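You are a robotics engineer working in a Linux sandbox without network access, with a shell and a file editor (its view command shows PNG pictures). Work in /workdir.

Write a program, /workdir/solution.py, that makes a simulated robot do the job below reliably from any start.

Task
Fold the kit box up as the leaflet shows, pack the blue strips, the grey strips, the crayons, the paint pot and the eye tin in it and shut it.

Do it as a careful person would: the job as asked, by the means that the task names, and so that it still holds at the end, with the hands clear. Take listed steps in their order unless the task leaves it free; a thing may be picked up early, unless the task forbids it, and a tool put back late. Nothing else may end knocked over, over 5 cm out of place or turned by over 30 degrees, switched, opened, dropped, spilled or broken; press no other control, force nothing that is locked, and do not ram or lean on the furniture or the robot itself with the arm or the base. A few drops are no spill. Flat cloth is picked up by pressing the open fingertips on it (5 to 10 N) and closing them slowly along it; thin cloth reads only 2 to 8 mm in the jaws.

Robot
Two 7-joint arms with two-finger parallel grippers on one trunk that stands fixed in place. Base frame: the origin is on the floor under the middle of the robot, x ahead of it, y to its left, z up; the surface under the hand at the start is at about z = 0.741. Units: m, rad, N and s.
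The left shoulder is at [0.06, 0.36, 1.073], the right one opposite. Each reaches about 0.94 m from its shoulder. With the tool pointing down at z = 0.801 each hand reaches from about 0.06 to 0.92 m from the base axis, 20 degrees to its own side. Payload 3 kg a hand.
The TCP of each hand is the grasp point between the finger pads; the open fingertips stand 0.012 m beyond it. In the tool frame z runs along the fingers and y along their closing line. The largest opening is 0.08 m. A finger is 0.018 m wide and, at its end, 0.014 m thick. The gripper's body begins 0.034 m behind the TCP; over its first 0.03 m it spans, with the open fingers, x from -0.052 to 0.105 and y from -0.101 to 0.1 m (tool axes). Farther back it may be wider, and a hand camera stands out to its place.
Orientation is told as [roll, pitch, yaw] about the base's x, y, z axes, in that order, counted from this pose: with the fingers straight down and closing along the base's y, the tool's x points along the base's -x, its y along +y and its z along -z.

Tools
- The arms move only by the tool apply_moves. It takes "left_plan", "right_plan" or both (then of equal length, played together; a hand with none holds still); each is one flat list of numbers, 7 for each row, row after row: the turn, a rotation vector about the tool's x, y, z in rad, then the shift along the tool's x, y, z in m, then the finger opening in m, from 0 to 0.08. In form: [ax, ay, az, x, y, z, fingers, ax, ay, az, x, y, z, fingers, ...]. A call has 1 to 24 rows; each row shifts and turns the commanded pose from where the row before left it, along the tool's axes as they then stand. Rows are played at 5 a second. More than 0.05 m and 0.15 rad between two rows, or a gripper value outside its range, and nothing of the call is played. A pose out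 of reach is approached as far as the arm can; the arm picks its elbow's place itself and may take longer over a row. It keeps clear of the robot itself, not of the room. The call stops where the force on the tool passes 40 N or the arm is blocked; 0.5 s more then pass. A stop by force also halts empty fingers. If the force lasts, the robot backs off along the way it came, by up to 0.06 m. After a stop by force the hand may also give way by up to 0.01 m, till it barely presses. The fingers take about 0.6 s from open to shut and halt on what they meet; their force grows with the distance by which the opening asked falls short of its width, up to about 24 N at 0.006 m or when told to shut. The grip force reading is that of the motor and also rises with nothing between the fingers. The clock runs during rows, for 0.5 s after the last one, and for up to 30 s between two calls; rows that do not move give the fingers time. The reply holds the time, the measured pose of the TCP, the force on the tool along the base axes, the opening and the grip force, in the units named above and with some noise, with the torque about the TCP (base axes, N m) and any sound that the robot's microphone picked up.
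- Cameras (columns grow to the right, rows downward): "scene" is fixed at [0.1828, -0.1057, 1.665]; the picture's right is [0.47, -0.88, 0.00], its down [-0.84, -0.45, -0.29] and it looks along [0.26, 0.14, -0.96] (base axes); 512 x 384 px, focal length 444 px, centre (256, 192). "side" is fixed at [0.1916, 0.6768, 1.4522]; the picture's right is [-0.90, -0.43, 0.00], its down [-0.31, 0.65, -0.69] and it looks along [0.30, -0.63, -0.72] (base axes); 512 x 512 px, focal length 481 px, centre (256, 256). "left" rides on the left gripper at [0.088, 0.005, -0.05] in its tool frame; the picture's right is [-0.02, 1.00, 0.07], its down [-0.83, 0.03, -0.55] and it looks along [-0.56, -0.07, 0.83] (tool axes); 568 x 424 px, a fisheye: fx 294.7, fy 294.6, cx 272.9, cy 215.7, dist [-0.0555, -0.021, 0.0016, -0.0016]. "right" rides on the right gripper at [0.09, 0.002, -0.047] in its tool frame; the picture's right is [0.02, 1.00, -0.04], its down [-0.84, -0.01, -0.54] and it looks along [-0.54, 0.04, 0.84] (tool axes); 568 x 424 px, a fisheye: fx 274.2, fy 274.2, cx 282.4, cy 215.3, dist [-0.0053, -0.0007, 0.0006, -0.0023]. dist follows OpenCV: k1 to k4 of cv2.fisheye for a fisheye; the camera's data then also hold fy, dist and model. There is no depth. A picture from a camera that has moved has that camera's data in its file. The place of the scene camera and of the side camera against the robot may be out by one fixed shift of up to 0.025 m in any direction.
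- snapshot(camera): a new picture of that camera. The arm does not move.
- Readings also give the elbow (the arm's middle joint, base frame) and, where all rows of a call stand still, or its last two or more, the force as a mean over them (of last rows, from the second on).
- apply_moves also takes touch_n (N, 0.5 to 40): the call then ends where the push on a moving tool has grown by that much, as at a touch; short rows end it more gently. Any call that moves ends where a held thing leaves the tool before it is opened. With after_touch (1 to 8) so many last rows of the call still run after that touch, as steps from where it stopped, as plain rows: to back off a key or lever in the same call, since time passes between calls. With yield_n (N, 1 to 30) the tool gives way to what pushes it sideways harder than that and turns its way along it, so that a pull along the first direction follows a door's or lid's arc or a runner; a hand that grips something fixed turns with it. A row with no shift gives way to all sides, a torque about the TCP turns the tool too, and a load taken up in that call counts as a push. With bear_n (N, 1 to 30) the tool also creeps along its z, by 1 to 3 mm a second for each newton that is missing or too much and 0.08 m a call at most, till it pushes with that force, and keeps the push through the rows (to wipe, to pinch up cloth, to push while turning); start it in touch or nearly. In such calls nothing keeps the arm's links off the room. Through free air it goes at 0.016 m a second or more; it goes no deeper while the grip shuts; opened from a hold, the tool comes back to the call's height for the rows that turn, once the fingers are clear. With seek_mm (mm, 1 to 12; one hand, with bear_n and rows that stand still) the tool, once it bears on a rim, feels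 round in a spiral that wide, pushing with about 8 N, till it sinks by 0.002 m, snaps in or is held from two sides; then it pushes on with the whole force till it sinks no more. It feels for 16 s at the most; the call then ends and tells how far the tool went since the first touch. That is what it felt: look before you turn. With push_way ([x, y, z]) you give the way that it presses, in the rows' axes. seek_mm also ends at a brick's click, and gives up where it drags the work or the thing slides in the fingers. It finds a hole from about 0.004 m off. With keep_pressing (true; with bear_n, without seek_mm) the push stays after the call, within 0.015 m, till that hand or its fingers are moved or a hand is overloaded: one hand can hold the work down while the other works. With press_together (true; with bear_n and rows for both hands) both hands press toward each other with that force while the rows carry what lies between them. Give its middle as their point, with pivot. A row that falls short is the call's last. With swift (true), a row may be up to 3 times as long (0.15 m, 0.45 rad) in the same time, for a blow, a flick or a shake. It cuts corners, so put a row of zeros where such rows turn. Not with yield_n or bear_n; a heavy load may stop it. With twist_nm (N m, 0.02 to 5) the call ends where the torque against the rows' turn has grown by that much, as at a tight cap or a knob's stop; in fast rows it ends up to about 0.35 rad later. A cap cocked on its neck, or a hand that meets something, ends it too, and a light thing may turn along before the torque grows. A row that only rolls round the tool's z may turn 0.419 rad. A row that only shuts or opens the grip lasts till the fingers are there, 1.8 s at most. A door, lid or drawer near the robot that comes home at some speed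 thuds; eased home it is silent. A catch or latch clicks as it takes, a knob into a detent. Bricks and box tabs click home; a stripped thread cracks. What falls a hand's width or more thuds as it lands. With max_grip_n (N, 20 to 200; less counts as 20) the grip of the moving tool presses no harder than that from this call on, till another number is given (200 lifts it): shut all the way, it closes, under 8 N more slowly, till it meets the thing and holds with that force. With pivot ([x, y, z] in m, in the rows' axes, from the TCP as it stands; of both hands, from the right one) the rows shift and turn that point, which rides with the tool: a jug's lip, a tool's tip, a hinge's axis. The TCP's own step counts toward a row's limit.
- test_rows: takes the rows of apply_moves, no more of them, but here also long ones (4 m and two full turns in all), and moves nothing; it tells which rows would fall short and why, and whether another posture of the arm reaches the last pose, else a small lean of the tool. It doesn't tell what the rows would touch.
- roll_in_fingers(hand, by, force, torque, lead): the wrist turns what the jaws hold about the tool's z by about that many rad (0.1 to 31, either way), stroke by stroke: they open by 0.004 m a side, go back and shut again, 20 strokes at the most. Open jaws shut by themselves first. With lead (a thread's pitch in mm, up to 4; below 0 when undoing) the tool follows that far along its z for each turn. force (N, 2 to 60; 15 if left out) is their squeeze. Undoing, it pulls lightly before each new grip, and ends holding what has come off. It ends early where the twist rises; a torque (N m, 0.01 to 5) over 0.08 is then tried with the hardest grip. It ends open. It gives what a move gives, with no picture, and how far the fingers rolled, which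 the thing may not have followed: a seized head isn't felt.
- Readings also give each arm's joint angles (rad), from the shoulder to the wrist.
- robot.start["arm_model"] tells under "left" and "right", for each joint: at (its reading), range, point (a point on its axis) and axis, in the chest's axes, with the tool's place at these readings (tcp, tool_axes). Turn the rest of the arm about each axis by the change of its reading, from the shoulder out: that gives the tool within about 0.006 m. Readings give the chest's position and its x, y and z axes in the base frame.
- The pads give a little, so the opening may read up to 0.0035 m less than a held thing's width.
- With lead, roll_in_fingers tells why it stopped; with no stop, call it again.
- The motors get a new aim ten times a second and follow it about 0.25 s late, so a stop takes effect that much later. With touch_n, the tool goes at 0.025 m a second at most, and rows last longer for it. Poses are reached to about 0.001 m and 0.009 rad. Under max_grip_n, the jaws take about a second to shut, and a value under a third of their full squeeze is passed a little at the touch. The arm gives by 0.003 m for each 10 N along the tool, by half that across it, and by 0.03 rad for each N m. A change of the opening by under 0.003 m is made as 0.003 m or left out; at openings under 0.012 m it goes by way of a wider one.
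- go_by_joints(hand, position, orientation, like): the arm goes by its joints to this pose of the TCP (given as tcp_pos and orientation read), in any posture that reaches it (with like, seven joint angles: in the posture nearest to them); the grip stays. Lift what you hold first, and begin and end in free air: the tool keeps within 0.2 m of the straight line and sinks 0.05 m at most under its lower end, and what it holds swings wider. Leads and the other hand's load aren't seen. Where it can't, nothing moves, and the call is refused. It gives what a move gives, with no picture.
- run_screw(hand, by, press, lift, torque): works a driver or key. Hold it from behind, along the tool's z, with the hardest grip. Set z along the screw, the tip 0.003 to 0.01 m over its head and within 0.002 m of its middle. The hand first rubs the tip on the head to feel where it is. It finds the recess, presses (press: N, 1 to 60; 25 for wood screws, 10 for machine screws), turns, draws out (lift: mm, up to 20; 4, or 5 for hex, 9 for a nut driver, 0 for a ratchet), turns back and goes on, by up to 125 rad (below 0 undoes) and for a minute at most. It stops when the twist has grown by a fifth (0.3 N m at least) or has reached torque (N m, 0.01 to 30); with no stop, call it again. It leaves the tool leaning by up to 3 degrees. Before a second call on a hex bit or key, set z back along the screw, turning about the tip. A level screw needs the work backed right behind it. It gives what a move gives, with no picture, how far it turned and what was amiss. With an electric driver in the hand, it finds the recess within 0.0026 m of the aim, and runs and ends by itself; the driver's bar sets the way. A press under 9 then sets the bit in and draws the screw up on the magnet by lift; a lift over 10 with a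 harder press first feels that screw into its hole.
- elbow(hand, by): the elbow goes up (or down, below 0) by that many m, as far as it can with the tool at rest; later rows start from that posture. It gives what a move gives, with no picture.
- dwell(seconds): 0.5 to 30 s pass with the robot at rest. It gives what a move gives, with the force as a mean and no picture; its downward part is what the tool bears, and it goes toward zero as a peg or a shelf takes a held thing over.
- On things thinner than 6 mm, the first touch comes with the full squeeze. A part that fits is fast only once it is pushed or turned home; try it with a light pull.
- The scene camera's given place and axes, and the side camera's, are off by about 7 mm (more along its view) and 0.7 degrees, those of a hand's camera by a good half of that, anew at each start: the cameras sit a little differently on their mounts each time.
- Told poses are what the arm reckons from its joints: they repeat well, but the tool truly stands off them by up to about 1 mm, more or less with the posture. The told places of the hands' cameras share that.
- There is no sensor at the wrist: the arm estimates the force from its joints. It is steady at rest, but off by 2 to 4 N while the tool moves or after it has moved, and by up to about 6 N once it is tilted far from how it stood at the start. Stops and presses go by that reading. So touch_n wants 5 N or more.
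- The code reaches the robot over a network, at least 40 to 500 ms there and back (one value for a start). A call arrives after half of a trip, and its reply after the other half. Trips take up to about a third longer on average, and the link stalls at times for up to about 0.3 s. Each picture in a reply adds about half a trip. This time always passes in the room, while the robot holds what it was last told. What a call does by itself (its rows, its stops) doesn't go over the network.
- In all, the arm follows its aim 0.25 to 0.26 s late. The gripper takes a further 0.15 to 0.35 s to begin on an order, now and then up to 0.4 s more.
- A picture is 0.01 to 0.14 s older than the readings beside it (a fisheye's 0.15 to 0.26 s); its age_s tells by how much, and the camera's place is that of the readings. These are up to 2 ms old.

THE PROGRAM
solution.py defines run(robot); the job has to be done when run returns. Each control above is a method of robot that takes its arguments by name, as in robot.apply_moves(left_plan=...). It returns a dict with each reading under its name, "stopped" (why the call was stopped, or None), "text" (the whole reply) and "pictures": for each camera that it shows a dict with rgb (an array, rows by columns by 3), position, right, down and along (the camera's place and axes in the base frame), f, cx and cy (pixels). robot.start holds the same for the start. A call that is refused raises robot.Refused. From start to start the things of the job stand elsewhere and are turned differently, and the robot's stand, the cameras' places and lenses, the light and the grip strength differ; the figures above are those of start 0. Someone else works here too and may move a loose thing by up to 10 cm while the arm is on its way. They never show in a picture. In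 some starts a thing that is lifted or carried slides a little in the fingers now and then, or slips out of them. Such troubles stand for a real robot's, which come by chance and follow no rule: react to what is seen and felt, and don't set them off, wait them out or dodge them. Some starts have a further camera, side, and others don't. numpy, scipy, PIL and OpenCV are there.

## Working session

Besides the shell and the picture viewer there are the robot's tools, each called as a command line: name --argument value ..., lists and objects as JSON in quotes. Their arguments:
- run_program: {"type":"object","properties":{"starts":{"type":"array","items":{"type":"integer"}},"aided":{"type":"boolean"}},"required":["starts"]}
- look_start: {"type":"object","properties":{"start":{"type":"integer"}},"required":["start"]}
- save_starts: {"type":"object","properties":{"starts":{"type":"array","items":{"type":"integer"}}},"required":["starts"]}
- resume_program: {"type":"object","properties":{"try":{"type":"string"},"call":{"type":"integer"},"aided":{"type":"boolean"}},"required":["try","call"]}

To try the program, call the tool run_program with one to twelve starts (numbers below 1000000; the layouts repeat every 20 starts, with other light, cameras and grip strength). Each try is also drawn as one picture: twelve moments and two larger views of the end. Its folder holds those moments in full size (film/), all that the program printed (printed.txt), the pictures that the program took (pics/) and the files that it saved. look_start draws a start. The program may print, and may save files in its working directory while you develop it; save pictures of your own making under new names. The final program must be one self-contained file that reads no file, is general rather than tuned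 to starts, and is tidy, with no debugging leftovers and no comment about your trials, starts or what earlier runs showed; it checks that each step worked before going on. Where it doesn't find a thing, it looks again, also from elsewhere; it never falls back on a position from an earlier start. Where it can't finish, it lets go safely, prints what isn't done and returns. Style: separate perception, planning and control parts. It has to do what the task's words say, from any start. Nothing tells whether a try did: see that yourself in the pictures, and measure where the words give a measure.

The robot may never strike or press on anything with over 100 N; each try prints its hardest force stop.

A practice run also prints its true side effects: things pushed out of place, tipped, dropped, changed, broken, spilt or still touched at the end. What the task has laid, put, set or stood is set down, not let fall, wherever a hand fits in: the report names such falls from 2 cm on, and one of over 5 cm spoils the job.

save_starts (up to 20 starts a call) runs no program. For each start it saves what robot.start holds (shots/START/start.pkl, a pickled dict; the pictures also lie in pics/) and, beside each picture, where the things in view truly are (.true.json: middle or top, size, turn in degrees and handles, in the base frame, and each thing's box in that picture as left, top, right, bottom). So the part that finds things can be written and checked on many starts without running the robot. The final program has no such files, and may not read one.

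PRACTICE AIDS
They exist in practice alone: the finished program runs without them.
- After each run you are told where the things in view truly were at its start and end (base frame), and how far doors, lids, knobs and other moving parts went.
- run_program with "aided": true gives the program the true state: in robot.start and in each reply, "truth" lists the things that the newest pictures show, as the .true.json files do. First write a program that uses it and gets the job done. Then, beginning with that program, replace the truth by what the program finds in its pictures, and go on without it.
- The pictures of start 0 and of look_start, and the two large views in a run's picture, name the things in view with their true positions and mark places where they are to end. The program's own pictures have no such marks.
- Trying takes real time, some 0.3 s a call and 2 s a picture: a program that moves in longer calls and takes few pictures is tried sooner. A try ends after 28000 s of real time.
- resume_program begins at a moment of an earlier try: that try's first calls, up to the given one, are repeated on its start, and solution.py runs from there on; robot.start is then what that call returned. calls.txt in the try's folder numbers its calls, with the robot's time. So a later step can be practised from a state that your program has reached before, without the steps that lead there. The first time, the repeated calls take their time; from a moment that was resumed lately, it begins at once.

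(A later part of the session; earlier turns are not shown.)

```bash
cd /workdir && sed -n 900,1400p solution.py
```

```text
        second = aims[-1].place + aims[-1].axes @ (self.SECOND - self.FIRST)
        aims += [self.finger(self.SECOND, second, yaw, 6) for yaw in (91.5, 93)]
        return aims + [self.finger(self.SECOND, second + self.rim(a) - self.rim(angles[-1]), 93 + k, 6 - k)
                       for k, a in enumerate((17, 20, 23, 26))]

    def raising(self):
        middle = TIP - vec(0, (self.OPENING + FINGER) / 2, 0)
        return [self.finger(middle, (42, -HALF_Y - out - 9 * abs(sin(yaw)) - 7 * abs(cos(yaw)), z), yaw, 0)
                for out, z, yaw in ((86, 27, 100), (78, 41, 110), (66, 55, 125), (48, 68, 150), (35, 74, 165),
                                    (22, 77, 180), (-5, 77, 180), (-26, 73, 180))]

    def reaching_over(self):
        return [Aim((52, -75, 70), self.ASTRIDE, 56), Aim((51, -63, 66), self.ASTRIDE, 40),
                Aim((49, -65.5, 58), self.ASTRIDE, 40)]

    def raising_again(self):
        """For a wall that has sprung out with its creases bent: the outer finger pushes, the inner one keeps high."""
        return [Aim((48, y, z), turn("x", tilt) @ self.ASTRIDE, opening, TIP + vec(0, opening / 2, 0))
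                for y, z, tilt, opening in ((-134, 28, 25, 80), (-112, 28, 29, 80), (-92, 33, 33, 80),
                                            (-80, 38, 35, 80), (-80, 38, 35, 56), (-80, 39, 33, 56),
                                            (-80, 40, 25, 46), (-81, 43, 12, 40))]

    def rolling(self):
        """The inner finger draws outward as it bends the inner wall down, to keep the front wall off the ears."""
        return [Aim(place, self.ASTRIDE, opening) for *place, opening in (
            (45, -66, 44, 40), (44, -66, 40, 36.5), (43, -66.5, 36, 33), (41, -68, 32, 29.5), (40, -69.5, 28, 26),
            (40, -71, 25, 22.5), (40, -66, 22, 32), (40, -66.5, 13, 32))]

    def tucking(self):
        """The jaws close on the wall down by its tabs; pushed from higher up, these jam on the floor."""
        return [Aim((40, y, 13), self.ASTRIDE, opening)
                for y, opening in ((-68.5, 28), (-70.5, 24), (-72, 20), (-72.5, 16))]


def on_front_wall(z, opening):
    return Aim((0, -73, z), attitude(180), opening)


def behind_lid(y, z, lean, x=0):
    return Aim((x, y, z), attitude(-90, lean, 90), 66, NOSE)


def tipped(aim, angle):
    """An aim that moves with the tray as that tips forward over its front edge."""
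    edge = vec(0, -78, 0)
    return replace(aim, place=edge + turn("x", angle) @ (aim.place - edge), axes=turn("x", angle) @ aim.axes)


def under_lid(tip, slope, lean, x=0):
    """The left fingertips far out under the lid, which rises at `slope` from the tipped tray."""
    _, y, z = tipped(behind_lid(HALF_Y, CARD / 2, 0), tip).place
    return behind_lid(y + 165 * cos(slope), z + 165 * sin(slope), lean, x)


def on_lid(fold, distance, above=CARD / 2):
    """y and z of a point of the lid, with the back wall upright."""
    return (HALF_Y - distance * sin(fold) + above * cos(fold),
            WALL + CARD / 2 + distance * cos(fold) + above * sin(fold))


def astride_lid(fold, yaw=0, roll=8):
    """The left hand with one finger on the lid and, at yaw 0, the other behind the back wall."""
    return Aim((-22 - 7 * sin(yaw), *on_lid(fold, 66 - 7 * cos(yaw))),
               turn("x", fold - 90) @ turn("z", yaw) @ turn("x", -roll) @ FINGERS_DOWN, 66, TIP - vec(0, 33, 0))


def against_tuck(lid_fold, tuck_fold):
    """The right fingertips on the tuck's outer face."""
    slope, distance = tuck_fold + lid_fold - 90, np.interp(tuck_fold, (55, 108), (31, 26))
    y, z = on_lid(lid_fold, LID_LENGTH, 0)
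    return Aim((-15, y + 2, z) + turn("x", slope) @ (0, -distance, CARD / 2), attitude(90, 33, -90), 60, NOSE)


# ----------------------------------------------------------- planning: packing

Grasp = namedtuple("Grasp", "aim leeway")


def tip_depth(thing):
    """How far the fingertips reach below a thing's top."""
    return min(thing.size[2] - 6, 18)


def plan_grasp(thing, obstacles):
    """The grasp, in the base frame, that keeps the fingers best clear of the obstacle points."""
    if KINDS[thing.name].round:
        options = [(yaw, 0, abs(yaw - 110) / 100) for yaw in range(20, 200, 10)]
    else:
        options = [(100 + wrap(thing.yaw - 100, 180), along, abs(along) / 8)
                   for along in np.linspace(-1, 1, 27) * (thing.size[0] / 2 - 14)]
    grasps = []
    for yaw, along, awkward in options:
        axes = turn("z", yaw)
        rise = -along * (axes[:, 0] @ thing.axes[:, 2]) / thing.axes[2, 2]
        place = thing.top + axes @ (along, 0, rise - tip_depth(thing))
        x, y, z = ((obstacles - place) @ axes).T
        gap = np.abs(y) - thing.size[1] / 2 - np.interp(z, (18, 37, 43, 46), (FINGER, 26, 26, 80))
        beside = (z > -2) & (np.abs(x) < np.where(z < 43, 12, 34))
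        left, right = (gap[beside & (side * y > 0)].min(initial=14) for side in (1, -1))
        aim = Aim(place + axes[:, 1] * (left - right) / 4, attitude(yaw), thing.size[1] + (left + right) / 2)
        grasps.append((min(left, right, 9) - awkward, Grasp(aim, min(left, right))))
    return max(grasps, key=lambda rated: rated[0])[1]


def freeing_shift(thing, obstacles):
    """The short slide over the table that best makes room for the fingers without meeting an obstacle point."""
    nearest = KDTree(obstacles[:, :2]).query

    def rating(shift):
        clearance = min(nearest((thing.rim() + share * shift)[:, :2])[0].min() for share in (0.25, 0.5, 0.75, 1))
        leeway = plan_grasp(replace(thing, top=thing.top + shift), obstacles).leeway
        return 5 * min(clearance, 4) + min(leeway, 9) - np.linalg.norm(shift) / 20

    return max((length * turn("z", thing.yaw + angle)[:, 0] for length in (10, 35) for angle in range(0, 360, 45)),
               key=rating)


STRIPS_FROM, STRIPS_APART, ELBOW_ROOM = -66, 24, 18


def slot(thing, strips):
    """Where the middle of a thing's top is set down in the box, and the hand's yaw there.

    The bundles of strips lie side by side and carry the crayons and the tin; the pot stands beside them.
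    The first bundle is set down ELBOW_ROOM short of its place, which the fingers need at the wall.
    """
    (length, width, height), (_, strip_width, strip_height) = thing.size, strips.size
    x, y, below, yaw = {
        "blue strips": (STRIPS_FROM + ELBOW_ROOM + width / 2, 1.5, 0, 90),
        "grey strips": (STRIPS_FROM + strip_width + STRIPS_APART + width / 2, 1.5, 0, 90),
        "crayons": (STRIPS_FROM + length / 2, -45 + width / 2, strip_height, 180),
        "paint pot": (46, 20, 0, 180),
        "eye tin": (STRIPS_FROM + strip_width + STRIPS_APART / 2, 32, strip_height, 90),
    }[thing.name]
    return vec(x, y, CARD + below + height), yaw


def lies_inside(thing, box):
    """Whether the thing lies in the box clear of the lid, its wings and its tuck."""
    x, y, z = box.frame.from_base(thing.rim()).T
    return np.abs(x).max() < 74 and y.min() > -64 and y.max() < 73 and z.max() < 54


# ----------------------------------------------------------- control: the arms

class Arms:
    """Moves the hands along aims that are given in `frame`, and takes their pictures."""

    def __init__(self, robot):
        self.robot, self.reply = robot, robot.start
        self.model = robot.start["arm_model"]
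        self.chest = 1000 * np.array(robot.start["chest position"])
        self.shoulders = {hand: self.chest + 1000 * np.array(self.model[hand]["point"][0]) for hand in HANDS}
        self.frame = Frame(vec(0, 0, 0))
        self.sent = {hand: self.measured(hand) for hand in HANDS}
        self.opening = {hand: min(self.width(hand), 80) for hand in HANDS}
        self.mounts, self.gains = {}, {}

    def reset_cameras(self):
        for camera in HANDS:
            self.mounts[camera], self.gains[camera] = np.zeros(len(MOUNT_DOUBT)), 1

    def measured(self, hand):
        axes = Rotation.from_euler("xyz", self.reply[f"{hand}_orientation"]).as_matrix() @ FINGERS_DOWN
        return 1000 * np.array(self.reply[f"{hand}_tcp_pos"]), axes

    def at(self, hand, point=TIP):
        """Where the hand is."""
        tcp, axes = self.measured(hand)
        return Aim(self.frame.from_base(tcp + axes @ point), self.frame.axes.T @ axes, None, point)

    def aim(self, hand, point=TIP):
        """Where the hand has been told to be."""
        tcp, axes = self.sent[hand]
        return Aim(self.frame.from_base(tcp + axes @ point), self.frame.axes.T @ axes, None, point)

    def force(self, hand):
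        return self.reply[f"{hand}_force"] @ self.frame.axes

    def width(self, hand):
        return 1000 * self.reply[f"{hand}_grip_width"]

    def in_base(self, aim):
        axes = self.frame.axes @ aim.axes
        return self.frame.to_base(aim.place) - axes @ aim.point, axes

    def from_base(self, aim):
        return replace(aim, place=self.frame.from_base(aim.place), axes=self.frame.axes.T @ aim.axes)

    def play(self, ways, step=30.0, **options):
        """Play equally long lists of aims, one for each hand; return why that stopped early, if it did."""
        rows = {hand: [] for hand in ways}
        for aims in zip(*ways.values()):
            legs = {}
            for hand, aim in zip(ways, aims):
                (tcp, axes), goal = self.sent[hand], self.in_base(aim)
                legs[hand] = axes, Rotation.from_matrix(axes.T @ goal[1]).as_rotvec(), goal[0] - tcp
                self.sent[hand] = goal
                if aim.opening is not None:
                    self.opening[hand] = np.clip(aim.opening, 0, 80)
            count = 1 + int(max(max(np.linalg.norm(twist) / 0.123, np.linalg.norm(shift) / (step + 1e-3))
                                for _, twist, shift in legs.values()))
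            for hand, (axes, twist, shift) in legs.items():
                for k in range(count):
                    stride = shift / count @ axes @ Rotation.from_rotvec(twist * k / count).as_matrix()
                    rows[hand].append([*twist / count, *stride / 1000, self.opening[hand] / 1000])
        for first in range(0, len(rows[hand]), 24):
            plans = {f"{hand}_plan": np.ravel(rows[hand][first:first + 24]).tolist() for hand in ways}
            self.reply = self.robot.apply_moves(**plans, **options)
            if self.reply["stopped"]:
                break
        if self.reply["stopped"] or "bear_n" in options:
            self.sent.update({hand: self.measured(hand) for hand in ways})
        return self.reply["stopped"]

    def miss(self, hand):
        return np.linalg.norm(self.at(hand).place - self.aim(hand).place)

    def move_both(self, ways, step=30.0, slack=4.0):
        """Follow the aims against little resistance, and make sure of arriving."""
        for _ in range(3):
            stopped = check(self.play(ways, step))
            misses = {hand: self.miss(hand) for hand in ways}
            for hand in ways:
                if np.linalg.norm(self.force(hand)) < 9:
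                    self.sent[hand] = blend(self.sent[hand], self.measured(hand), 1 if misses[hand] > 1.5 else 0.4)
            if max(misses.values()) < slack and not stopped:
                return
            ways = {hand: aims[-1:] for hand, aims in ways.items()}
        raise Trouble("a hand did not get to where it was sent")

    def move(self, hand, *aims, **options):
        self.move_both({hand: aims}, **options)

    def push(self, hand, aims):
        """Go from aim to aim against card that may hold the hand short of them."""
        for aim in aims:
            for _ in range(3):
                if not check(self.play({hand: [aim]}, 4)):
                    break

    def shift(self, hand, shift, **options):
        self.move(hand, self.aim(hand).shifted(shift), **options)

    def swing(self, hand, aim):
        """Go through free air by the joints, ending with the elbow out."""
        tcp, axes = self.in_base(aim)
        like = elbow_out_posture(self.model[hand], hand, tcp - self.chest, axes)
        try:
            self.reply = self.robot.go_by_joints(
                hand=hand, position=(tcp / 1000).tolist(), like=like.tolist(),
                orientation=Rotation.from_matrix(axes @ FINGERS_DOWN).as_euler("xyz").tolist())
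            self.sent[hand] = self.measured(hand)
        except self.robot.Refused:
            self.move(hand, aim)

    def touch(self, hand, shift, step=1.0, force=5):
        """Feel the way along `shift`; tell whether the hand met something."""
        return bool(self.play({hand: [self.aim(hand).shifted(shift)]}, step, touch_n=force))

    def lower(self, hand, aim):
        """Go to an aim slowly, and stop at anything in the way."""
        if self.play({hand: [aim]}, 5, touch_n=10):
            raise Trouble("something is in the hand's way")
        if self.miss(hand) > 4:
            self.move(hand, aim, step=5)

    def ease_off(self, hand, shift, opening=None):
        """Move a hand from where it is, whether or not that gets stopped."""
        self.play({hand: [self.at(hand).shifted(shift).opened(opening)]}, 12)
        self.sent[hand] = self.measured(hand)

    def press(self, hand, aims, way, force, **options):
        """Follow the aims while pushing along `way` with that force."""
        check(self.play({hand: aims}, bear_n=force, push_way=(way @ aims[0].axes).tolist(), **options))

    def wait(self, seconds):
        self.reply = self.robot.dwell(seconds=seconds)

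    def views(self, *cameras):
        self.wait(0.5)
        solids = {hand: hand_solids(*self.measured(hand), self.width(hand)) for hand in HANDS}
        return [View(camera, self.robot.snapshot(camera=camera)["pictures"][camera],
                     solids[camera][:-2] + solids[other_hand(camera)], self.mounts[camera], self.gains[camera])
                for camera in cameras]


def check(stopped):
    """Any stop of a move means trouble, except one for card that slides out from between the fingers."""
    if stopped and "left the tool" not in stopped:
        raise Trouble(stopped)
    return stopped


def other_hand(hand):
    return LEFT if hand == RIGHT else RIGHT


def blend(pose, other, share):
    twist = Rotation.from_matrix(pose[1].T @ other[1]).as_rotvec()
    return pose[0] + share * (other[0] - pose[0]), pose[1] @ Rotation.from_rotvec(share * twist).as_matrix()


# ----------------------------------------------- control: what the steps share

class Job:
    """What is known of the scene, and the routines that the steps share."""
    TRIES = 5

    def __init__(self, robot):
        self.arms = Arms(robot)
        self.box = self.table = self.room = self.goal = self.holder = self.doubted = None
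        self.waits, self.things, self.packed = {}, {}, set()
        self.overfolds = {name: flap.overfold for name, flap in FLAPS.items()}

    def attempt(self, title, left_to_do, act):
        """Act on the part of a step that is seen to be left to do, until none is left."""
        part, tried = None, []
        while tried.count(part) <= self.TRIES:
            try:
                part = left_to_do(self)
                if not part:
                    return
                if tried.count(part) < self.TRIES:
                    act(self, part)
            except (Trouble, self.arms.robot.Refused) as trouble:
                print(f"{title}: {trouble}")
                self.back_off()
            tried.append(part)
        raise Trouble(f"could not {title}")

    def back_off(self):
        """Let go, and draw the hands back the way they point; one that holds the box down goes last."""
        for hand in sorted(HANDS, key=lambda hand: hand == self.holder):
            now, opening = self.arms.at(hand), self.arms.width(hand) + (6 if self.things else 45)
            backward = -now.axes[:, 2]
            if now.place[2] < 120 or backward[2] < 0.8:
                if hand != self.holder and self.arms.width(hand) > 2:
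                    self.arms.ease_off(hand, 0, opening)
                self.arms.ease_off(hand, backward * (90 if backward[2] > 0.8 else 190))
        self.holder = None

    def adopt(self, box):
        self.box, self.arms.frame = box, box.frame

    def look(self, hand):
        """Make sure, with the camera of the hand that is about to work, that the box has stayed in its place.

        A place that this camera doubted last time, and that a full inspection has confirmed, is believed.
        """
        views, frame = self.arms.views(hand), self.box.frame
        confirmed, self.doubted = self.doubted and not self.doubted.is_off(frame, 4, 2), frame
        if not confirmed and views[0].burnt.mean() < 0.35 and find_box(views, self.box, {}).frame.is_off(frame, 6, 3):
            raise Trouble("the box has moved")
        self.doubted = None

    def inspect(self, unsure=()):
        """Measure the box and its `unsure` folds from over its working place, or else from higher up."""
        self.arms.frame, (poses, cameras) = self.goal, viewpoints(self.box)
        self.take_places(poses)
        views = self.arms.views(*cameras)
        try:
            self.adopt(find_box(views, self.box, dict(unsure)))
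        except Trouble:
            self.take_places({hand: aim.shifted((-30, 0, 110)) for hand, aim in poses.items()})
            views += self.arms.views(*cameras)
            self.adopt(find_box(views, search_box(views, self.box, 200, 48, 10), dict(unsure)))
        return views

    def take_places(self, poses):
        """Bring each hand to its pose from above and from its own end of the box."""
        arms, retreats = self.arms, {}
        self.release()
        for hand, side in OWN_END.items():
            now = arms.aim(hand)
            above = now.at_height(max(now.place[2], 125))
            back = side * max(side * (poses[hand].place[1] - now.place[1]), 0)
            retreats[hand] = [above, above.shifted((0, back, 0)).opened(80)]
        arms.play(retreats)
        for hand in HANDS:
            arms.swing(hand, poses[hand])
        self.waits = poses

    def step_back(self, hand):
        self.arms.move(hand, self.arms.aim(hand).at_height(HOVER + 10), self.waits[hand].opened(80))

    def land(self, hand, aim, doubt=5):
        """Set the fingertips on the card, which lies up to `doubt` above or below where it is thought."""
        self.arms.lower(hand, aim.shifted((CARD + doubt) * UP))
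        if not self.arms.touch(hand, -(2 * doubt + 2) * UP, 0.85, 6):
            raise Trouble("there is no card under the hand")

    def hold(self, hand, aim, force):
        """Keep the box pressed on the table with this hand."""
        self.arms.move(hand, aim.shifted(HOVER * UP), aim.shifted(62 * UP))
        self.land(hand, aim)
        self.holder = hand
        self.bear_down(force)

    def bear_down(self, force):
        self.arms.press(self.holder, [self.arms.aim(self.holder)] * 6, -UP, force, keep_pressing=True)

    def release(self):
        if self.holder:
            self.arms.ease_off(self.holder, 24 * UP)
            self.holder = None


# ---------------------------------------- control: finding and placing the box

def find_blank(job):
    """Search the table for the blank from one place after another; return the pictures that show it."""
    arms = job.arms
    arms.frame = Frame(TABLE_ABOUT * UP)
    for shift in ((0, 0, 0), (40, 80, -70), (40, -40, -70)):
        arms.reset_cameras()
        job.take_places({hand: aim.shifted(shift) for hand, aim in OVERVIEW.items()})
        views = arms.views(*HANDS)
        box = search_box(views, Box(Frame(MIDDLE_OF_SEARCH)), 200, 60, 10)
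        fit = fit_box(views, box, height=True, mounts=True, reaches=(12, 8, 5, 3, 2))
        if fit.share > 0.4:
            job.adopt(fit.box)
            return views
    raise Trouble("the blank is not to be seen")


def survey(job, _):
    """Find the blank and the free part of the table, and correct the cameras' mounts on the blank."""
    arms, rounds = job.arms, [find_blank(job)]
    arms.gains = {view.camera: colour_gain(view, job.box) for view in rounds[0]}
    land_on_blank(job, 18)
    job.adopt(job.box.moved((np.mean([arms.at(hand).place[2] for hand in HANDS]) - CARD) * UP))
    leave_blank(job)
    arms.frame = Frame(job.box.frame.origin)
    for poses in ROUND_THE_BLANK:
        job.take_places(poses)
        rounds.append(arms.views(*HANDS))
    views = sum(rounds, [])
    job.adopt(fit_box(views, job.box, mounts=True, reaches=(12, 8, 5, 3, 2, 2)).box)
    for pair in (rounds[0], rounds[-1]):
        if find_box(pair, job.box, {}).frame.is_off(job.box.frame, 3, 1.5):
            raise Trouble("the pictures of the blank disagree")
    job.table = Table(views, job.box)


def land_on_blank(job, doubt):
    aims = on_blank(job.box.frame.yaw)
    job.arms.move_both({hand: [aim.at_height(HOVER), aim.at_height(55)] for hand, aim in aims.items()})
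    for hand, aim in aims.items():
        job.land(hand, aim, doubt)


def leave_blank(job):
    """Lift the hands to where they see the blank, but no nearer to the trunk than the arms can fold."""
    arms, ways = job.arms, {}
    for hand in HANDS:
        aim = arms.aim(hand)
        shift = vec(max(-40, 400 - arms.frame.to_base(aim.place)[0]), 0, 150) @ arms.frame.axes
        ways[hand] = [aim.shifted(50 * UP), aim.shifted(shift).opened(80)]
    arms.move_both(ways)


def drag_blank(job, grip=0.82, stroke=80):
    """Drag the blank one stroke toward its goal; it follows the fingertips by the share `grip`."""
    arms, now = job.arms, job.box.frame
    land_on_blank(job, 5)
    shift, yaw = now.from_base(job.goal.origin) / grip, (job.goal.yaw - now.yaw) / grip
    starts = {hand: arms.at(hand) for hand in HANDS}
    length = max(np.linalg.norm(shift + turn("z", yaw) @ start.place - start.place) for start in starts.values())
    part, ramp = min(1, stroke / length), np.cumsum(np.minimum(np.arange(1, 25), 6))
    arms.play({hand: [Aim(shift * k + turn("z", yaw * k) @ start.place, turn("z", yaw * k) @ start.axes)
                      for k in part * ramp / ramp[-1]] for hand, start in starts.items()}, bear_n=7)
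    job.adopt(job.box.moved(grip * part * now.axes @ shift, grip * part * yaw))
    leave_blank(job)
    job.adopt(find_box(arms.views(*HANDS), job.box, {}))


def grip_tray(job):
    job.take_places(waiting_for({RIGHT: on_front_wall(0, 40), LEFT: Aim((0, 260, 0), attitude(-90))}))
    job.arms.move(RIGHT, on_front_wall(HOVER, 40), on_front_wall(60, 40))
    job.arms.lower(RIGHT, on_front_wall(20, 40))
    job.arms.move(RIGHT, on_front_wall(20, 7))
    if not 8 < job.arms.width(RIGHT) < 14:
        raise Trouble("the front wall is not in the jaws")


def carry_tray(job):
    job.adopt(replace(job.box, frame=job.goal))
    job.arms.move(RIGHT, on_front_wall(20.5, 7), step=8)


def let_go_of_tray(job):
    for z, opening in ((19.5, None), (19.5, 40), (HOVER, 40)):
        job.arms.move(RIGHT, on_front_wall(z, opening))


def choose_place(job, room):
    if room != job.room:
        job.room, job.goal = room, best_frame(job.table, room, job.arms.shoulders, job.box.frame)
```

```bash
cd /workdir && sed -n 1400,1802p solution.py
```

```text
def bring_box(job, room, distance=20, angle=6):
    """Bring the box to the place that offers this room, if it is farther off than allowed."""
    choose_place(job, room)
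    for _ in range(8):
        if not job.box.frame.is_off(job.goal, distance, angle):
            return
        if job.box.fold("inner wall") > 80:
            grip_tray(job)
            carry_tray(job)
            let_go_of_tray(job)
            job.inspect()
        else:
            drag_blank(job)
        distance, angle = 6, 2
    raise Trouble("the box does not follow the hands")


# ------------------------------------------------------------ control: folding

def find_rim(arms, hand, beside, inward):
    """Feel for a flat panel's rim from `beside` it, and rest the fingertips there; tell whether it was felt."""
    arms.move(hand, beside.at_height(HOVER), beside.at_height(40))
    arms.lower(hand, beside.at_height(8))
    arms.move(hand, beside.at_height(1.4), step=2)
    felt = arms.touch(hand, 16 * inward)
    if felt:
        arms.shift(hand, -inward)
        arms.touch(hand, -4.4 * UP, 0.4, 7)
    return felt


def lift_flap(arms, plan, fold):
    """Lift a flap by friction on its rim until a finger can push it; return how far off plan that ends.

    A flat one is lifted twice: after the first time it stands high enough for a surer hold.
    """
    hand, out = plan.flap.hand, plan.out
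    if fold < 7:
        if not find_rim(arms, hand, plan.beside(0, 6), -out):
            raise Trouble("the card's rim is not to be felt")
        low, fold = arms.at(hand, plan.point), 10
        plan.root[2] = low.place[2]
        arms.press(hand, plan.lifting(low, [0] * 6 + [2, 6, 12, 19, 26, 33]), -out, 12)
        arms.move(hand, low.shifted(8 * out + 18 * UP), low.shifted(8 * out + 4 * UP), step=5)
        arms.move(hand, low.shifted(3 * out + UP), step=2)
    else:
        arms.move(hand, plan.beside(fold, 6).at_height(HOVER))
        arms.lower(hand, plan.beside(fold, 6))
    if not arms.touch(hand, -15 * out):
        raise Trouble("the card's rim is not to be felt")
    touching, angles = arms.at(hand, plan.point), fold + vec(0, 0, 0, 0, 2, 6, 11, 16, 21, 26)
    plan.root[:2] = (touching.place - plan.rim(fold))[:2]
    arms.press(hand, plan.lifting(touching, angles), -out, 12)
    return angles[-1], arms.at(hand, plan.point).place - plan.pushing(angles[-1]).place


def fold_flap(job, name):
    arms, plan, flap, fold = job.arms, FlapPlan(name), FLAPS[name], job.box.fold(name)
    hand, holder = flap.hand, other_hand(flap.hand)
    bring_box(job, TRAY_ROOM if name in SIDES else LID_ROOM)
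    job.take_places(waiting_for({hand: plan.beside(0, 0), holder: flap.holder}))
    job.hold(holder, flap.holder, 27)
    job.look(hand)
    if fold < 30:
        fold, offset = lift_flap(arms, plan, fold)
    else:
        start, offset = plan.pushing(fold).shifted(10 * plan.out), 0
        arms.move(hand, start.at_height(HOVER))
        arms.lower(hand, start)
        if fold > flap.rest - 12:
            job.overfolds[name] = min(job.overfolds[name] + 1.4 * (flap.rest - fold), flap.overfold + 10)
    arms.move(hand, *(plan.pushing(angle).shifted(offset * np.interp(angle, (fold + 9, 90), (1, 0)))
                      for angle in np.linspace(fold + 4, 100, 10)))
    arms.move(hand, *(plan.pushing(angle) for angle in np.linspace(105, job.overfolds[name], 14)), slack=9)
    if flap.seconds:
        arms.wait(flap.seconds)
    arms.move(hand, *plan.leaving(job.overfolds[name]))
    job.step_back(hand)
    job.adopt(job.box.folded({name: flap.rest}))


def flap_down(job, names):
    job.inspect(dict.fromkeys(names, range(0, 115, 6)))
    return next((name for name in names if job.box.fold(name) < FLAPS[name].rest - 4), None)


def fold_ear(job, name):
    arms, ear, side = job.arms, EARS[name], PANELS[name].parent
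    sweep, pinch, leave = ear_plan(name, job.box.fold(side))
    bring_box(job, TRAY_ROOM)
    job.take_places(waiting_for({ear.hand: sweep[0], other_hand(ear.hand): ear.holder}))
    job.hold(other_hand(ear.hand), ear.holder, 20)
    job.look(ear.hand)
    arms.move(ear.hand, sweep[0].at_height(HOVER))
    arms.lower(ear.hand, sweep[0])
    arms.move(ear.hand, *sweep, step=7)
    arms.move(ear.hand, *pinch)
    arms.move(ear.hand, *leave, step=15)
    job.step_back(ear.hand)
    job.adopt(job.box.folded({name: 88, side: 87 if "front" in name else 83}))


def ear_out(job):
    """The first ear that has not been folded yet, or has sprung out again."""
    views = job.inspect(dict.fromkeys(SIDES, range(70, 100, 5)))
    job.adopt(job.box.folded({name: ear_fold(views, job.box, name) for name in EARS}))
    return next((name for name in EARS if job.box.fold(name) < 60), None)


def raise_front(job, plan):
    """Lift the flat front wall by friction on the inner wall's rim, and push it nearly upright."""
    arms, inward = job.arms, vec(0, 1, 0)
    for _ in range(4):
        if not find_rim(arms, RIGHT, plan.before_rim(), inward):
            break
        arms.press(RIGHT, plan.lifting(arms.at(RIGHT, plan.FIRST).place), inward, 12)
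        if arms.force(RIGHT) @ inward < -6:
            break
    aims = plan.raising()
    for part in (aims[:2], aims[2:4], aims[4:]):
        arms.move(RIGHT, *part, step=5)
    seen = judge_folds(arms.views(RIGHT), job.box, [{"front wall": fold} for fold in (0, 10, 84)])
    if seen.fold("front wall") < 45:
        raise Trouble("the front wall has slipped off the finger")
    job.adopt(job.box.folded(dict.fromkeys(FRONT, 50)))
    arms.move(RIGHT, *plan.reaching_over(), step=4, slack=7)


def latch(arms):
    """Pinch the double wall together with no load on its tabs, then bear on it with the palm till they click."""
    for _ in range(6):
        for openings, force in (([3] * 10, 3), ([6] * 10 + [12] * 14, 30)):
            arms.press(RIGHT, [arms.at(RIGHT).opened(opening) for opening in openings], -UP, force)
            if "click" in arms.reply["text"]:
                return
            if arms.width(RIGHT) < 6:
                raise Trouble("the front wall is not in the jaws")
    raise Trouble("the tabs have not clicked home")


def fold_front(job, _):
    """Raise the front wall, roll the inner wall over the ears and press its tabs home."""
    arms, plan, flat = job.arms, FrontPlan(), job.box.fold("wall top") == 0
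    bring_box(job, TRAY_ROOM, *((20, 6) if flat else (45, 15)))
    job.take_places(waiting_for({RIGHT: Aim((0, -60, 0), attitude(90)), LEFT: ON_BACK_WALL}))
    job.hold(LEFT, ON_BACK_WALL, 27)
    job.look(RIGHT)
    if flat:
        raise_front(job, plan)
    else:
        arms.move(RIGHT, plan.raising_again()[0].at_height(HOVER + 20))
        arms.move(RIGHT, *plan.raising_again(), step=5, slack=7)
    job.bear_down(9)
    arms.push(RIGHT, plan.rolling())
    job.release()
    arms.push(RIGHT, plan.tucking())
    latch(arms)
    arms.wait(30)
    job.adopt(job.box.folded(dict.fromkeys(FRONT + SIDES, 89)))
    arms.move(RIGHT, *(arms.at(RIGHT).shifted(z * UP).opened(40) for z in (12, HOVER)), step=8)


def front_loose(job):
    """Unless its tabs hold it, the front wall springs far out."""
    bent = job.box.fold("wall top") > 0
    views = job.inspect({"front wall": range(10, 91, 10)} if bent else {})
    if min(job.box.fold(name) for name in FRONT) > 80:
        return False
    if bent:
        states = [(fold, 0, 0) for fold in range(0, 31, 5)] + [(fold, 50, 50) for fold in range(20, 81, 5)]
        job.adopt(judge_folds(views, job.box, [dict(zip(FRONT, state)) for state in states]))
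    return True


def raise_back_wall(job, _):
    """Tip the tray so that the left hand gets under the lid, and crease the back wall upright."""
    arms, gripping, shares = job.arms, on_front_wall(20, 6), np.linspace(0, 1, 13)
    choose_place(job, PACK_ROOM)
    grip_tray(job)
    carry_tray(job)
    arms.move(LEFT, behind_lid(320, 120, 65))
    arms.move(RIGHT, *(tipped(gripping, tip) for tip in np.linspace(2, 30, 12)))
    arms.move(LEFT, under_lid(30, 15, 65), step=15)
    arms.move_both({RIGHT: [tipped(gripping, 30 - 30 * k) for k in shares],
                    LEFT: [under_lid(30 - 30 * k, 18 + 37 * k, 65 - 10 * k) for k in shares]})
    arms.move(LEFT, under_lid(0, 62, 55), under_lid(0, 72, 55), behind_lid(112, 120, 55), behind_lid(100, 90, 52),
              behind_lid(88, 68, 45), behind_lid(76, 60, 40), step=8)
    arms.wait(15)
    arms.move(LEFT, behind_lid(100, 90, 52), behind_lid(127, 158, 55),
              *(under_lid(0, slope, 58) for slope in (60, 48, 36)), behind_lid(280, 110, 55), step=15)
    let_go_of_tray(job)
    job.adopt(job.box.folded({"back wall": 40}))
    job.hold(RIGHT, on_front_wall(WALL, 0), 20)  # seats the tabs again, on which the tray has hung
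    arms.wait(5)


def back_wall_down(job):
    job.inspect({"back wall": range(0, 91, 4)} if job.box.fold("back wall") > 0 else {})
    return job.box.fold("back wall") < 28


# ------------------------------------------------------------ control: packing

def locate(job, name):
    """Look for the loose things from above, moving on until the named one is among them."""
    arms, box, loose = job.arms, job.box.frame.origin, [other for other in KINDS if other not in job.packed]
    spots = [job.things[name].top[:2]] if name in job.things else []
    for spot in spots + [(470, -150), box[:2], (470, -320), (430, -100), (530, -200)]:
        (x, y), views = np.clip(spot, (430, -350), (530, box[1] - 120)), []
        for aside in (-45, 45):
            arms.swing(RIGHT, arms.from_base(looking_down_at(x + aside, y, box[2])))
            views += arms.views(RIGHT)
        grid = level_grid(260, 720, y - 180, y + 220, box[2] + 28, 2)
        found = {other: find_thing(views, other, job.things.get(other), grid) for other in loose}
        job.things.update({other: thing for other, thing in found.items() if thing})
        if found[name]:
            return
    raise Trouble("it cannot be found")


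def with_obstacles(job, name):
    """The thing, and points on the edges of the box and of the other things."""
    return job.things[name], np.concatenate([job.box.rim(), *(job.things[other].rim() for other in job.things
                                                              if other != name)])


def make_room(job, name):
    """Slide a thing that is hemmed in a little way, with the shut fingertips on its top."""
    arms, (thing, obstacles) = job.arms, with_obstacles(job, name)
    aim = arms.from_base(Aim(thing.top, plan_grasp(thing, obstacles).aim.axes, 0))
    arms.move(RIGHT, aim.at_height(HOVER), aim.shifted(25 * UP))
    job.land(RIGHT, aim)
    start, shift = arms.at(RIGHT), freeing_shift(thing, obstacles) @ arms.frame.axes
    arms.press(RIGHT, [start.shifted(share * shift) for share in np.linspace(0, 1.2, 16)], -UP, 6)
    arms.ease_off(RIGHT, 70 * UP)


def pick(job, name):
    """Take the thing in the jaws, after a last look from just above it; return it as they would set it down."""
    arms = job.arms
    aim = arms.from_base(plan_grasp(*with_obstacles(job, name)).aim)
    arms.move(RIGHT, aim.at_height(HOVER + 20).opened(70), aim.at_height(58).opened(70))
    thing = best_match(arms.views(RIGHT), [job.things[name]], ON_ITS_LEVEL, 0.15)
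    if not thing or np.linalg.norm(thing.top - job.things[name].top) > 8:
        raise Trouble("it has moved")
    job.things[name] = thing
    aim = arms.from_base(plan_grasp(*with_obstacles(job, name)).aim)
    arms.move(RIGHT, *[aim.at_height(56)] * 3)
    arms.lower(RIGHT, aim)
    arms.play({RIGHT: [aim.opened(0)]}, max_grip_n=20)
    if not -6 < arms.width(RIGHT) - thing.size[1] < 4:
        raise Trouble("it is not in the jaws")
    tcp, axes = arms.measured(RIGHT)
    return replace(thing, top=thing.top - axes[:, 1] * ((thing.top - tcp) @ axes[:, 1])).tipped_level()


def carry(job, thing):
    """Carry the held thing over its slot; return the aim for setting it down, allowing for a slide in the jaws."""
    arms, grip, width = job.arms, job.arms.measured(RIGHT), job.arms.width(RIGHT)
    before = best_match(arms.views(RIGHT), [thing], IN_THE_JAWS, 0.15)
    top, yaw = slot(thing, job.things["blue strips"])
    aim, height = Aim(top, attitude(yaw), None, (thing.top - grip[0]) @ grip[1]), OVER_WALLS + thing.size[2]

    def carry_to(goal, step):
        arms.move(RIGHT, goal.at_height(height), step=step)
        if arms.width(RIGHT) < width - 5:
            raise Trouble("it has slipped out of the jaws")

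    carry_to(arms.aim(RIGHT, aim.point), 10)
    carry_to(Aim((0, -40, 0), attitude(90), None, aim.point), 18)
    job.look(RIGHT)
    carry_to(aim, 18)
    views, hover = arms.views(RIGHT), arms.measured(RIGHT)
    after = before and best_match(views, [before.carried(grip, hover)], IN_THE_JAWS, 0.15)
    slide = after.carried(hover, grip).top - before.top if after else vec(0, 0, 0)
    return replace(aim, point=aim.point + slide @ grip[1])


def set_down(arms, thing, aim):
    """Lower the held thing to the aim for its top until it rests, and let go of it."""
    height = OVER_WALLS + thing.size[2]
    arms.move(RIGHT, aim.at_height(height))
    if not arms.touch(RIGHT, (aim.place[2] + 7 - height) * UP, 4, 8):
        arms.touch(RIGHT, -17 * UP, 0.75, 6)
    arms.ease_off(RIGHT, 0, arms.width(RIGHT) + 7)


def push_aside(job, thing, aim):
    """Push the first bundle of strips from where it was set down to its place."""
    arms, beside = job.arms, Aim(aim.place + (thing.size[1] / 2 + FINGER + 8, 0, -tip_depth(thing)), aim.axes, 0)
    arms.move(RIGHT, beside.at_height(OVER_WALLS))
    arms.lower(RIGHT, beside)
    arms.touch(RIGHT, (-8 - ELBOW_ROOM, 0, 0), 2, 10)
    arms.move(RIGHT, beside, beside.at_height(OVER_WALLS), step=15)
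    job.things[thing.name] = replace(thing, top=thing.top - ELBOW_ROOM * arms.frame.axes[:, 0])


def pack(job, name):
    """Find the thing, free it if it is hemmed in, and put it in the box; or else back where it was."""
    arms = job.arms
    job.packed.discard(name)
    bring_box(job, PACK_ROOM)
    locate(job, name)
    for _ in range(2):
        if plan_grasp(*with_obstacles(job, name)).leeway < 4:
            make_room(job, name)
            locate(job, name)
    thing, grip = pick(job, name), arms.measured(RIGHT)
    try:
        aim = carry(job, thing)
    except Trouble:
        if arms.width(RIGHT) > 10:
            set_down(arms, thing, arms.from_base(Aim(thing.top, grip[1], None, (thing.top - grip[0]) @ grip[1])))
        raise
    set_down(arms, thing, aim)
    job.things[name] = thing.carried(grip, arms.measured(RIGHT))
    job.packed.add(name)
    arms.move(RIGHT, arms.aim(RIGHT).at_height(OVER_WALLS), step=10)
    if name == "blue strips":
        push_aside(job, job.things[name], aim)


def unpacked(job, name):
    """The thing's name, unless it is seen to lie well in the box."""
    views = job.inspect()
    if name in job.packed:
        last, shifts = job.things[name], [(0, 0, 0)] + [(x, y, 0) for x in (-8, 8) for y in (-8, 8)]
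        thing = best_match(views, [replace(last, top=last.top + shift) for shift in shifts], OF_KNOWN_SIZE, 0.15)
        if thing:
            job.things[name] = thing
            if lies_inside(thing, job.box):
                return None
    return name


# ----------------------------------------------------------- control: shutting

def lower_lid(job):
    """Bring the lid down till its tuck is over the front wall; the right hand keeps the tray in place."""
    arms, leant = job.arms, attitude(90, 40, -90)
    backstop = Aim((0, -78.5, 41), leant, 60, NOSE)
    closing = [behind_lid(*on_lid(fold, distance), np.interp(fold, (10, 45, 70), (48, 40, 20)), 18)
               for fold, distance in ((8, 35), (16, 36), (25, 37), (33, 39), (40, 42),
                                      (46, 46), (52, 52), (58, 60), (64, 68), (70, 75))]
    job.hold(RIGHT, Aim((0, -73, WALL), leant, 60, HEEL), 16)
    arms.move(LEFT, behind_lid(320, 110, 55, 18), behind_lid(280, 80, 55, 18), under_lid(0, 26, 55, 18))
    arms.move(LEFT, *(under_lid(0, slope, 55, 18) for slope in (36, 48, 60, 72)), behind_lid(112, 120, 55, 18),
              behind_lid(98, 88, 52, 18), closing[0], step=12)
    arms.move(LEFT, *closing[1:5], step=4)
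    arms.wait(10)
    job.release()
    arms.move(RIGHT, backstop.shifted((0, -36, 34)), backstop.shifted((0, -36, 5)), backstop, step=8)
    arms.move(LEFT, *closing[5:], step=4)
    arms.move(LEFT, *(astride_lid(70, yaw, -7) for yaw in np.linspace(-90, 0, 14)), astride_lid(70))
    arms.move(RIGHT, backstop.shifted((-15, -36, 9)), against_tuck(70, 35).shifted((0, -18, 15)))


def shut(job, _):
    """Lower the lid, bend its tuck in behind the front wall and press it home."""
    arms, tucked = job.arms, against_tuck(72.5, 108)
    lower_lid(job)
    arms.move(RIGHT, *(against_tuck(70, fold) for fold in (35, 35, 50, 60, 70, 80, 90, 100, 108)))
    arms.move_both({RIGHT: [tucked], LEFT: [astride_lid(72.5)]})
    arms.move(LEFT, astride_lid(77.5), step=2)
    arms.move_both({RIGHT: [tucked.shifted((0, -8, 0))], LEFT: [astride_lid(80)]}, step=3)
    arms.move_both({RIGHT: [tucked.shifted((0, -40, 10))], LEFT: [astride_lid(85)]}, step=10)
    arms.move(LEFT, astride_lid(88.5), step=2)
    arms.wait(20)
    arms.shift(LEFT, (0, 4, 60), step=3)
    job.adopt(job.box.folded({"back wall": 89, "lid": 91, "tuck": 90}))


def lid_open(job):
    job.inspect({"back wall": range(20, 91, 5), "lid": range(0, 94, 3)})
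    return job.box.fold("back wall") + job.box.fold("lid") < 175


# --------------------------------------------------------------------- the job

STEPS = [
    ("find the blank", lambda job: not job.table, survey),
    ("bring the blank within reach", lambda job: not job.goal or job.box.frame.is_off(job.goal, 6, 2),
     lambda job, _: bring_box(job, TRAY_ROOM, 6, 2)),
    ("fold the sides up", partial(flap_down, names=SIDES), fold_flap),
    ("fold the ears in", ear_out, fold_ear),
    ("lock the front wall", front_loose, fold_front),
    ("crease the lid's flaps", partial(flap_down, names=LID_FLAPS), fold_flap),
    ("raise the back wall", back_wall_down, raise_back_wall),
    *((f"pack the {name}", partial(unpacked, name=name), pack) for name in KINDS),
    ("shut the lid", lid_open, shut),
]


def run(robot):
    job = Job(robot)
    for index, step in enumerate(STEPS):
        try:
            job.attempt(*step)
        except (Trouble, robot.Refused):
            print("Not done:", "; ".join(title for title, _, _ in STEPS[index:]))
            return
    print("The box is folded, packed and shut.")
```

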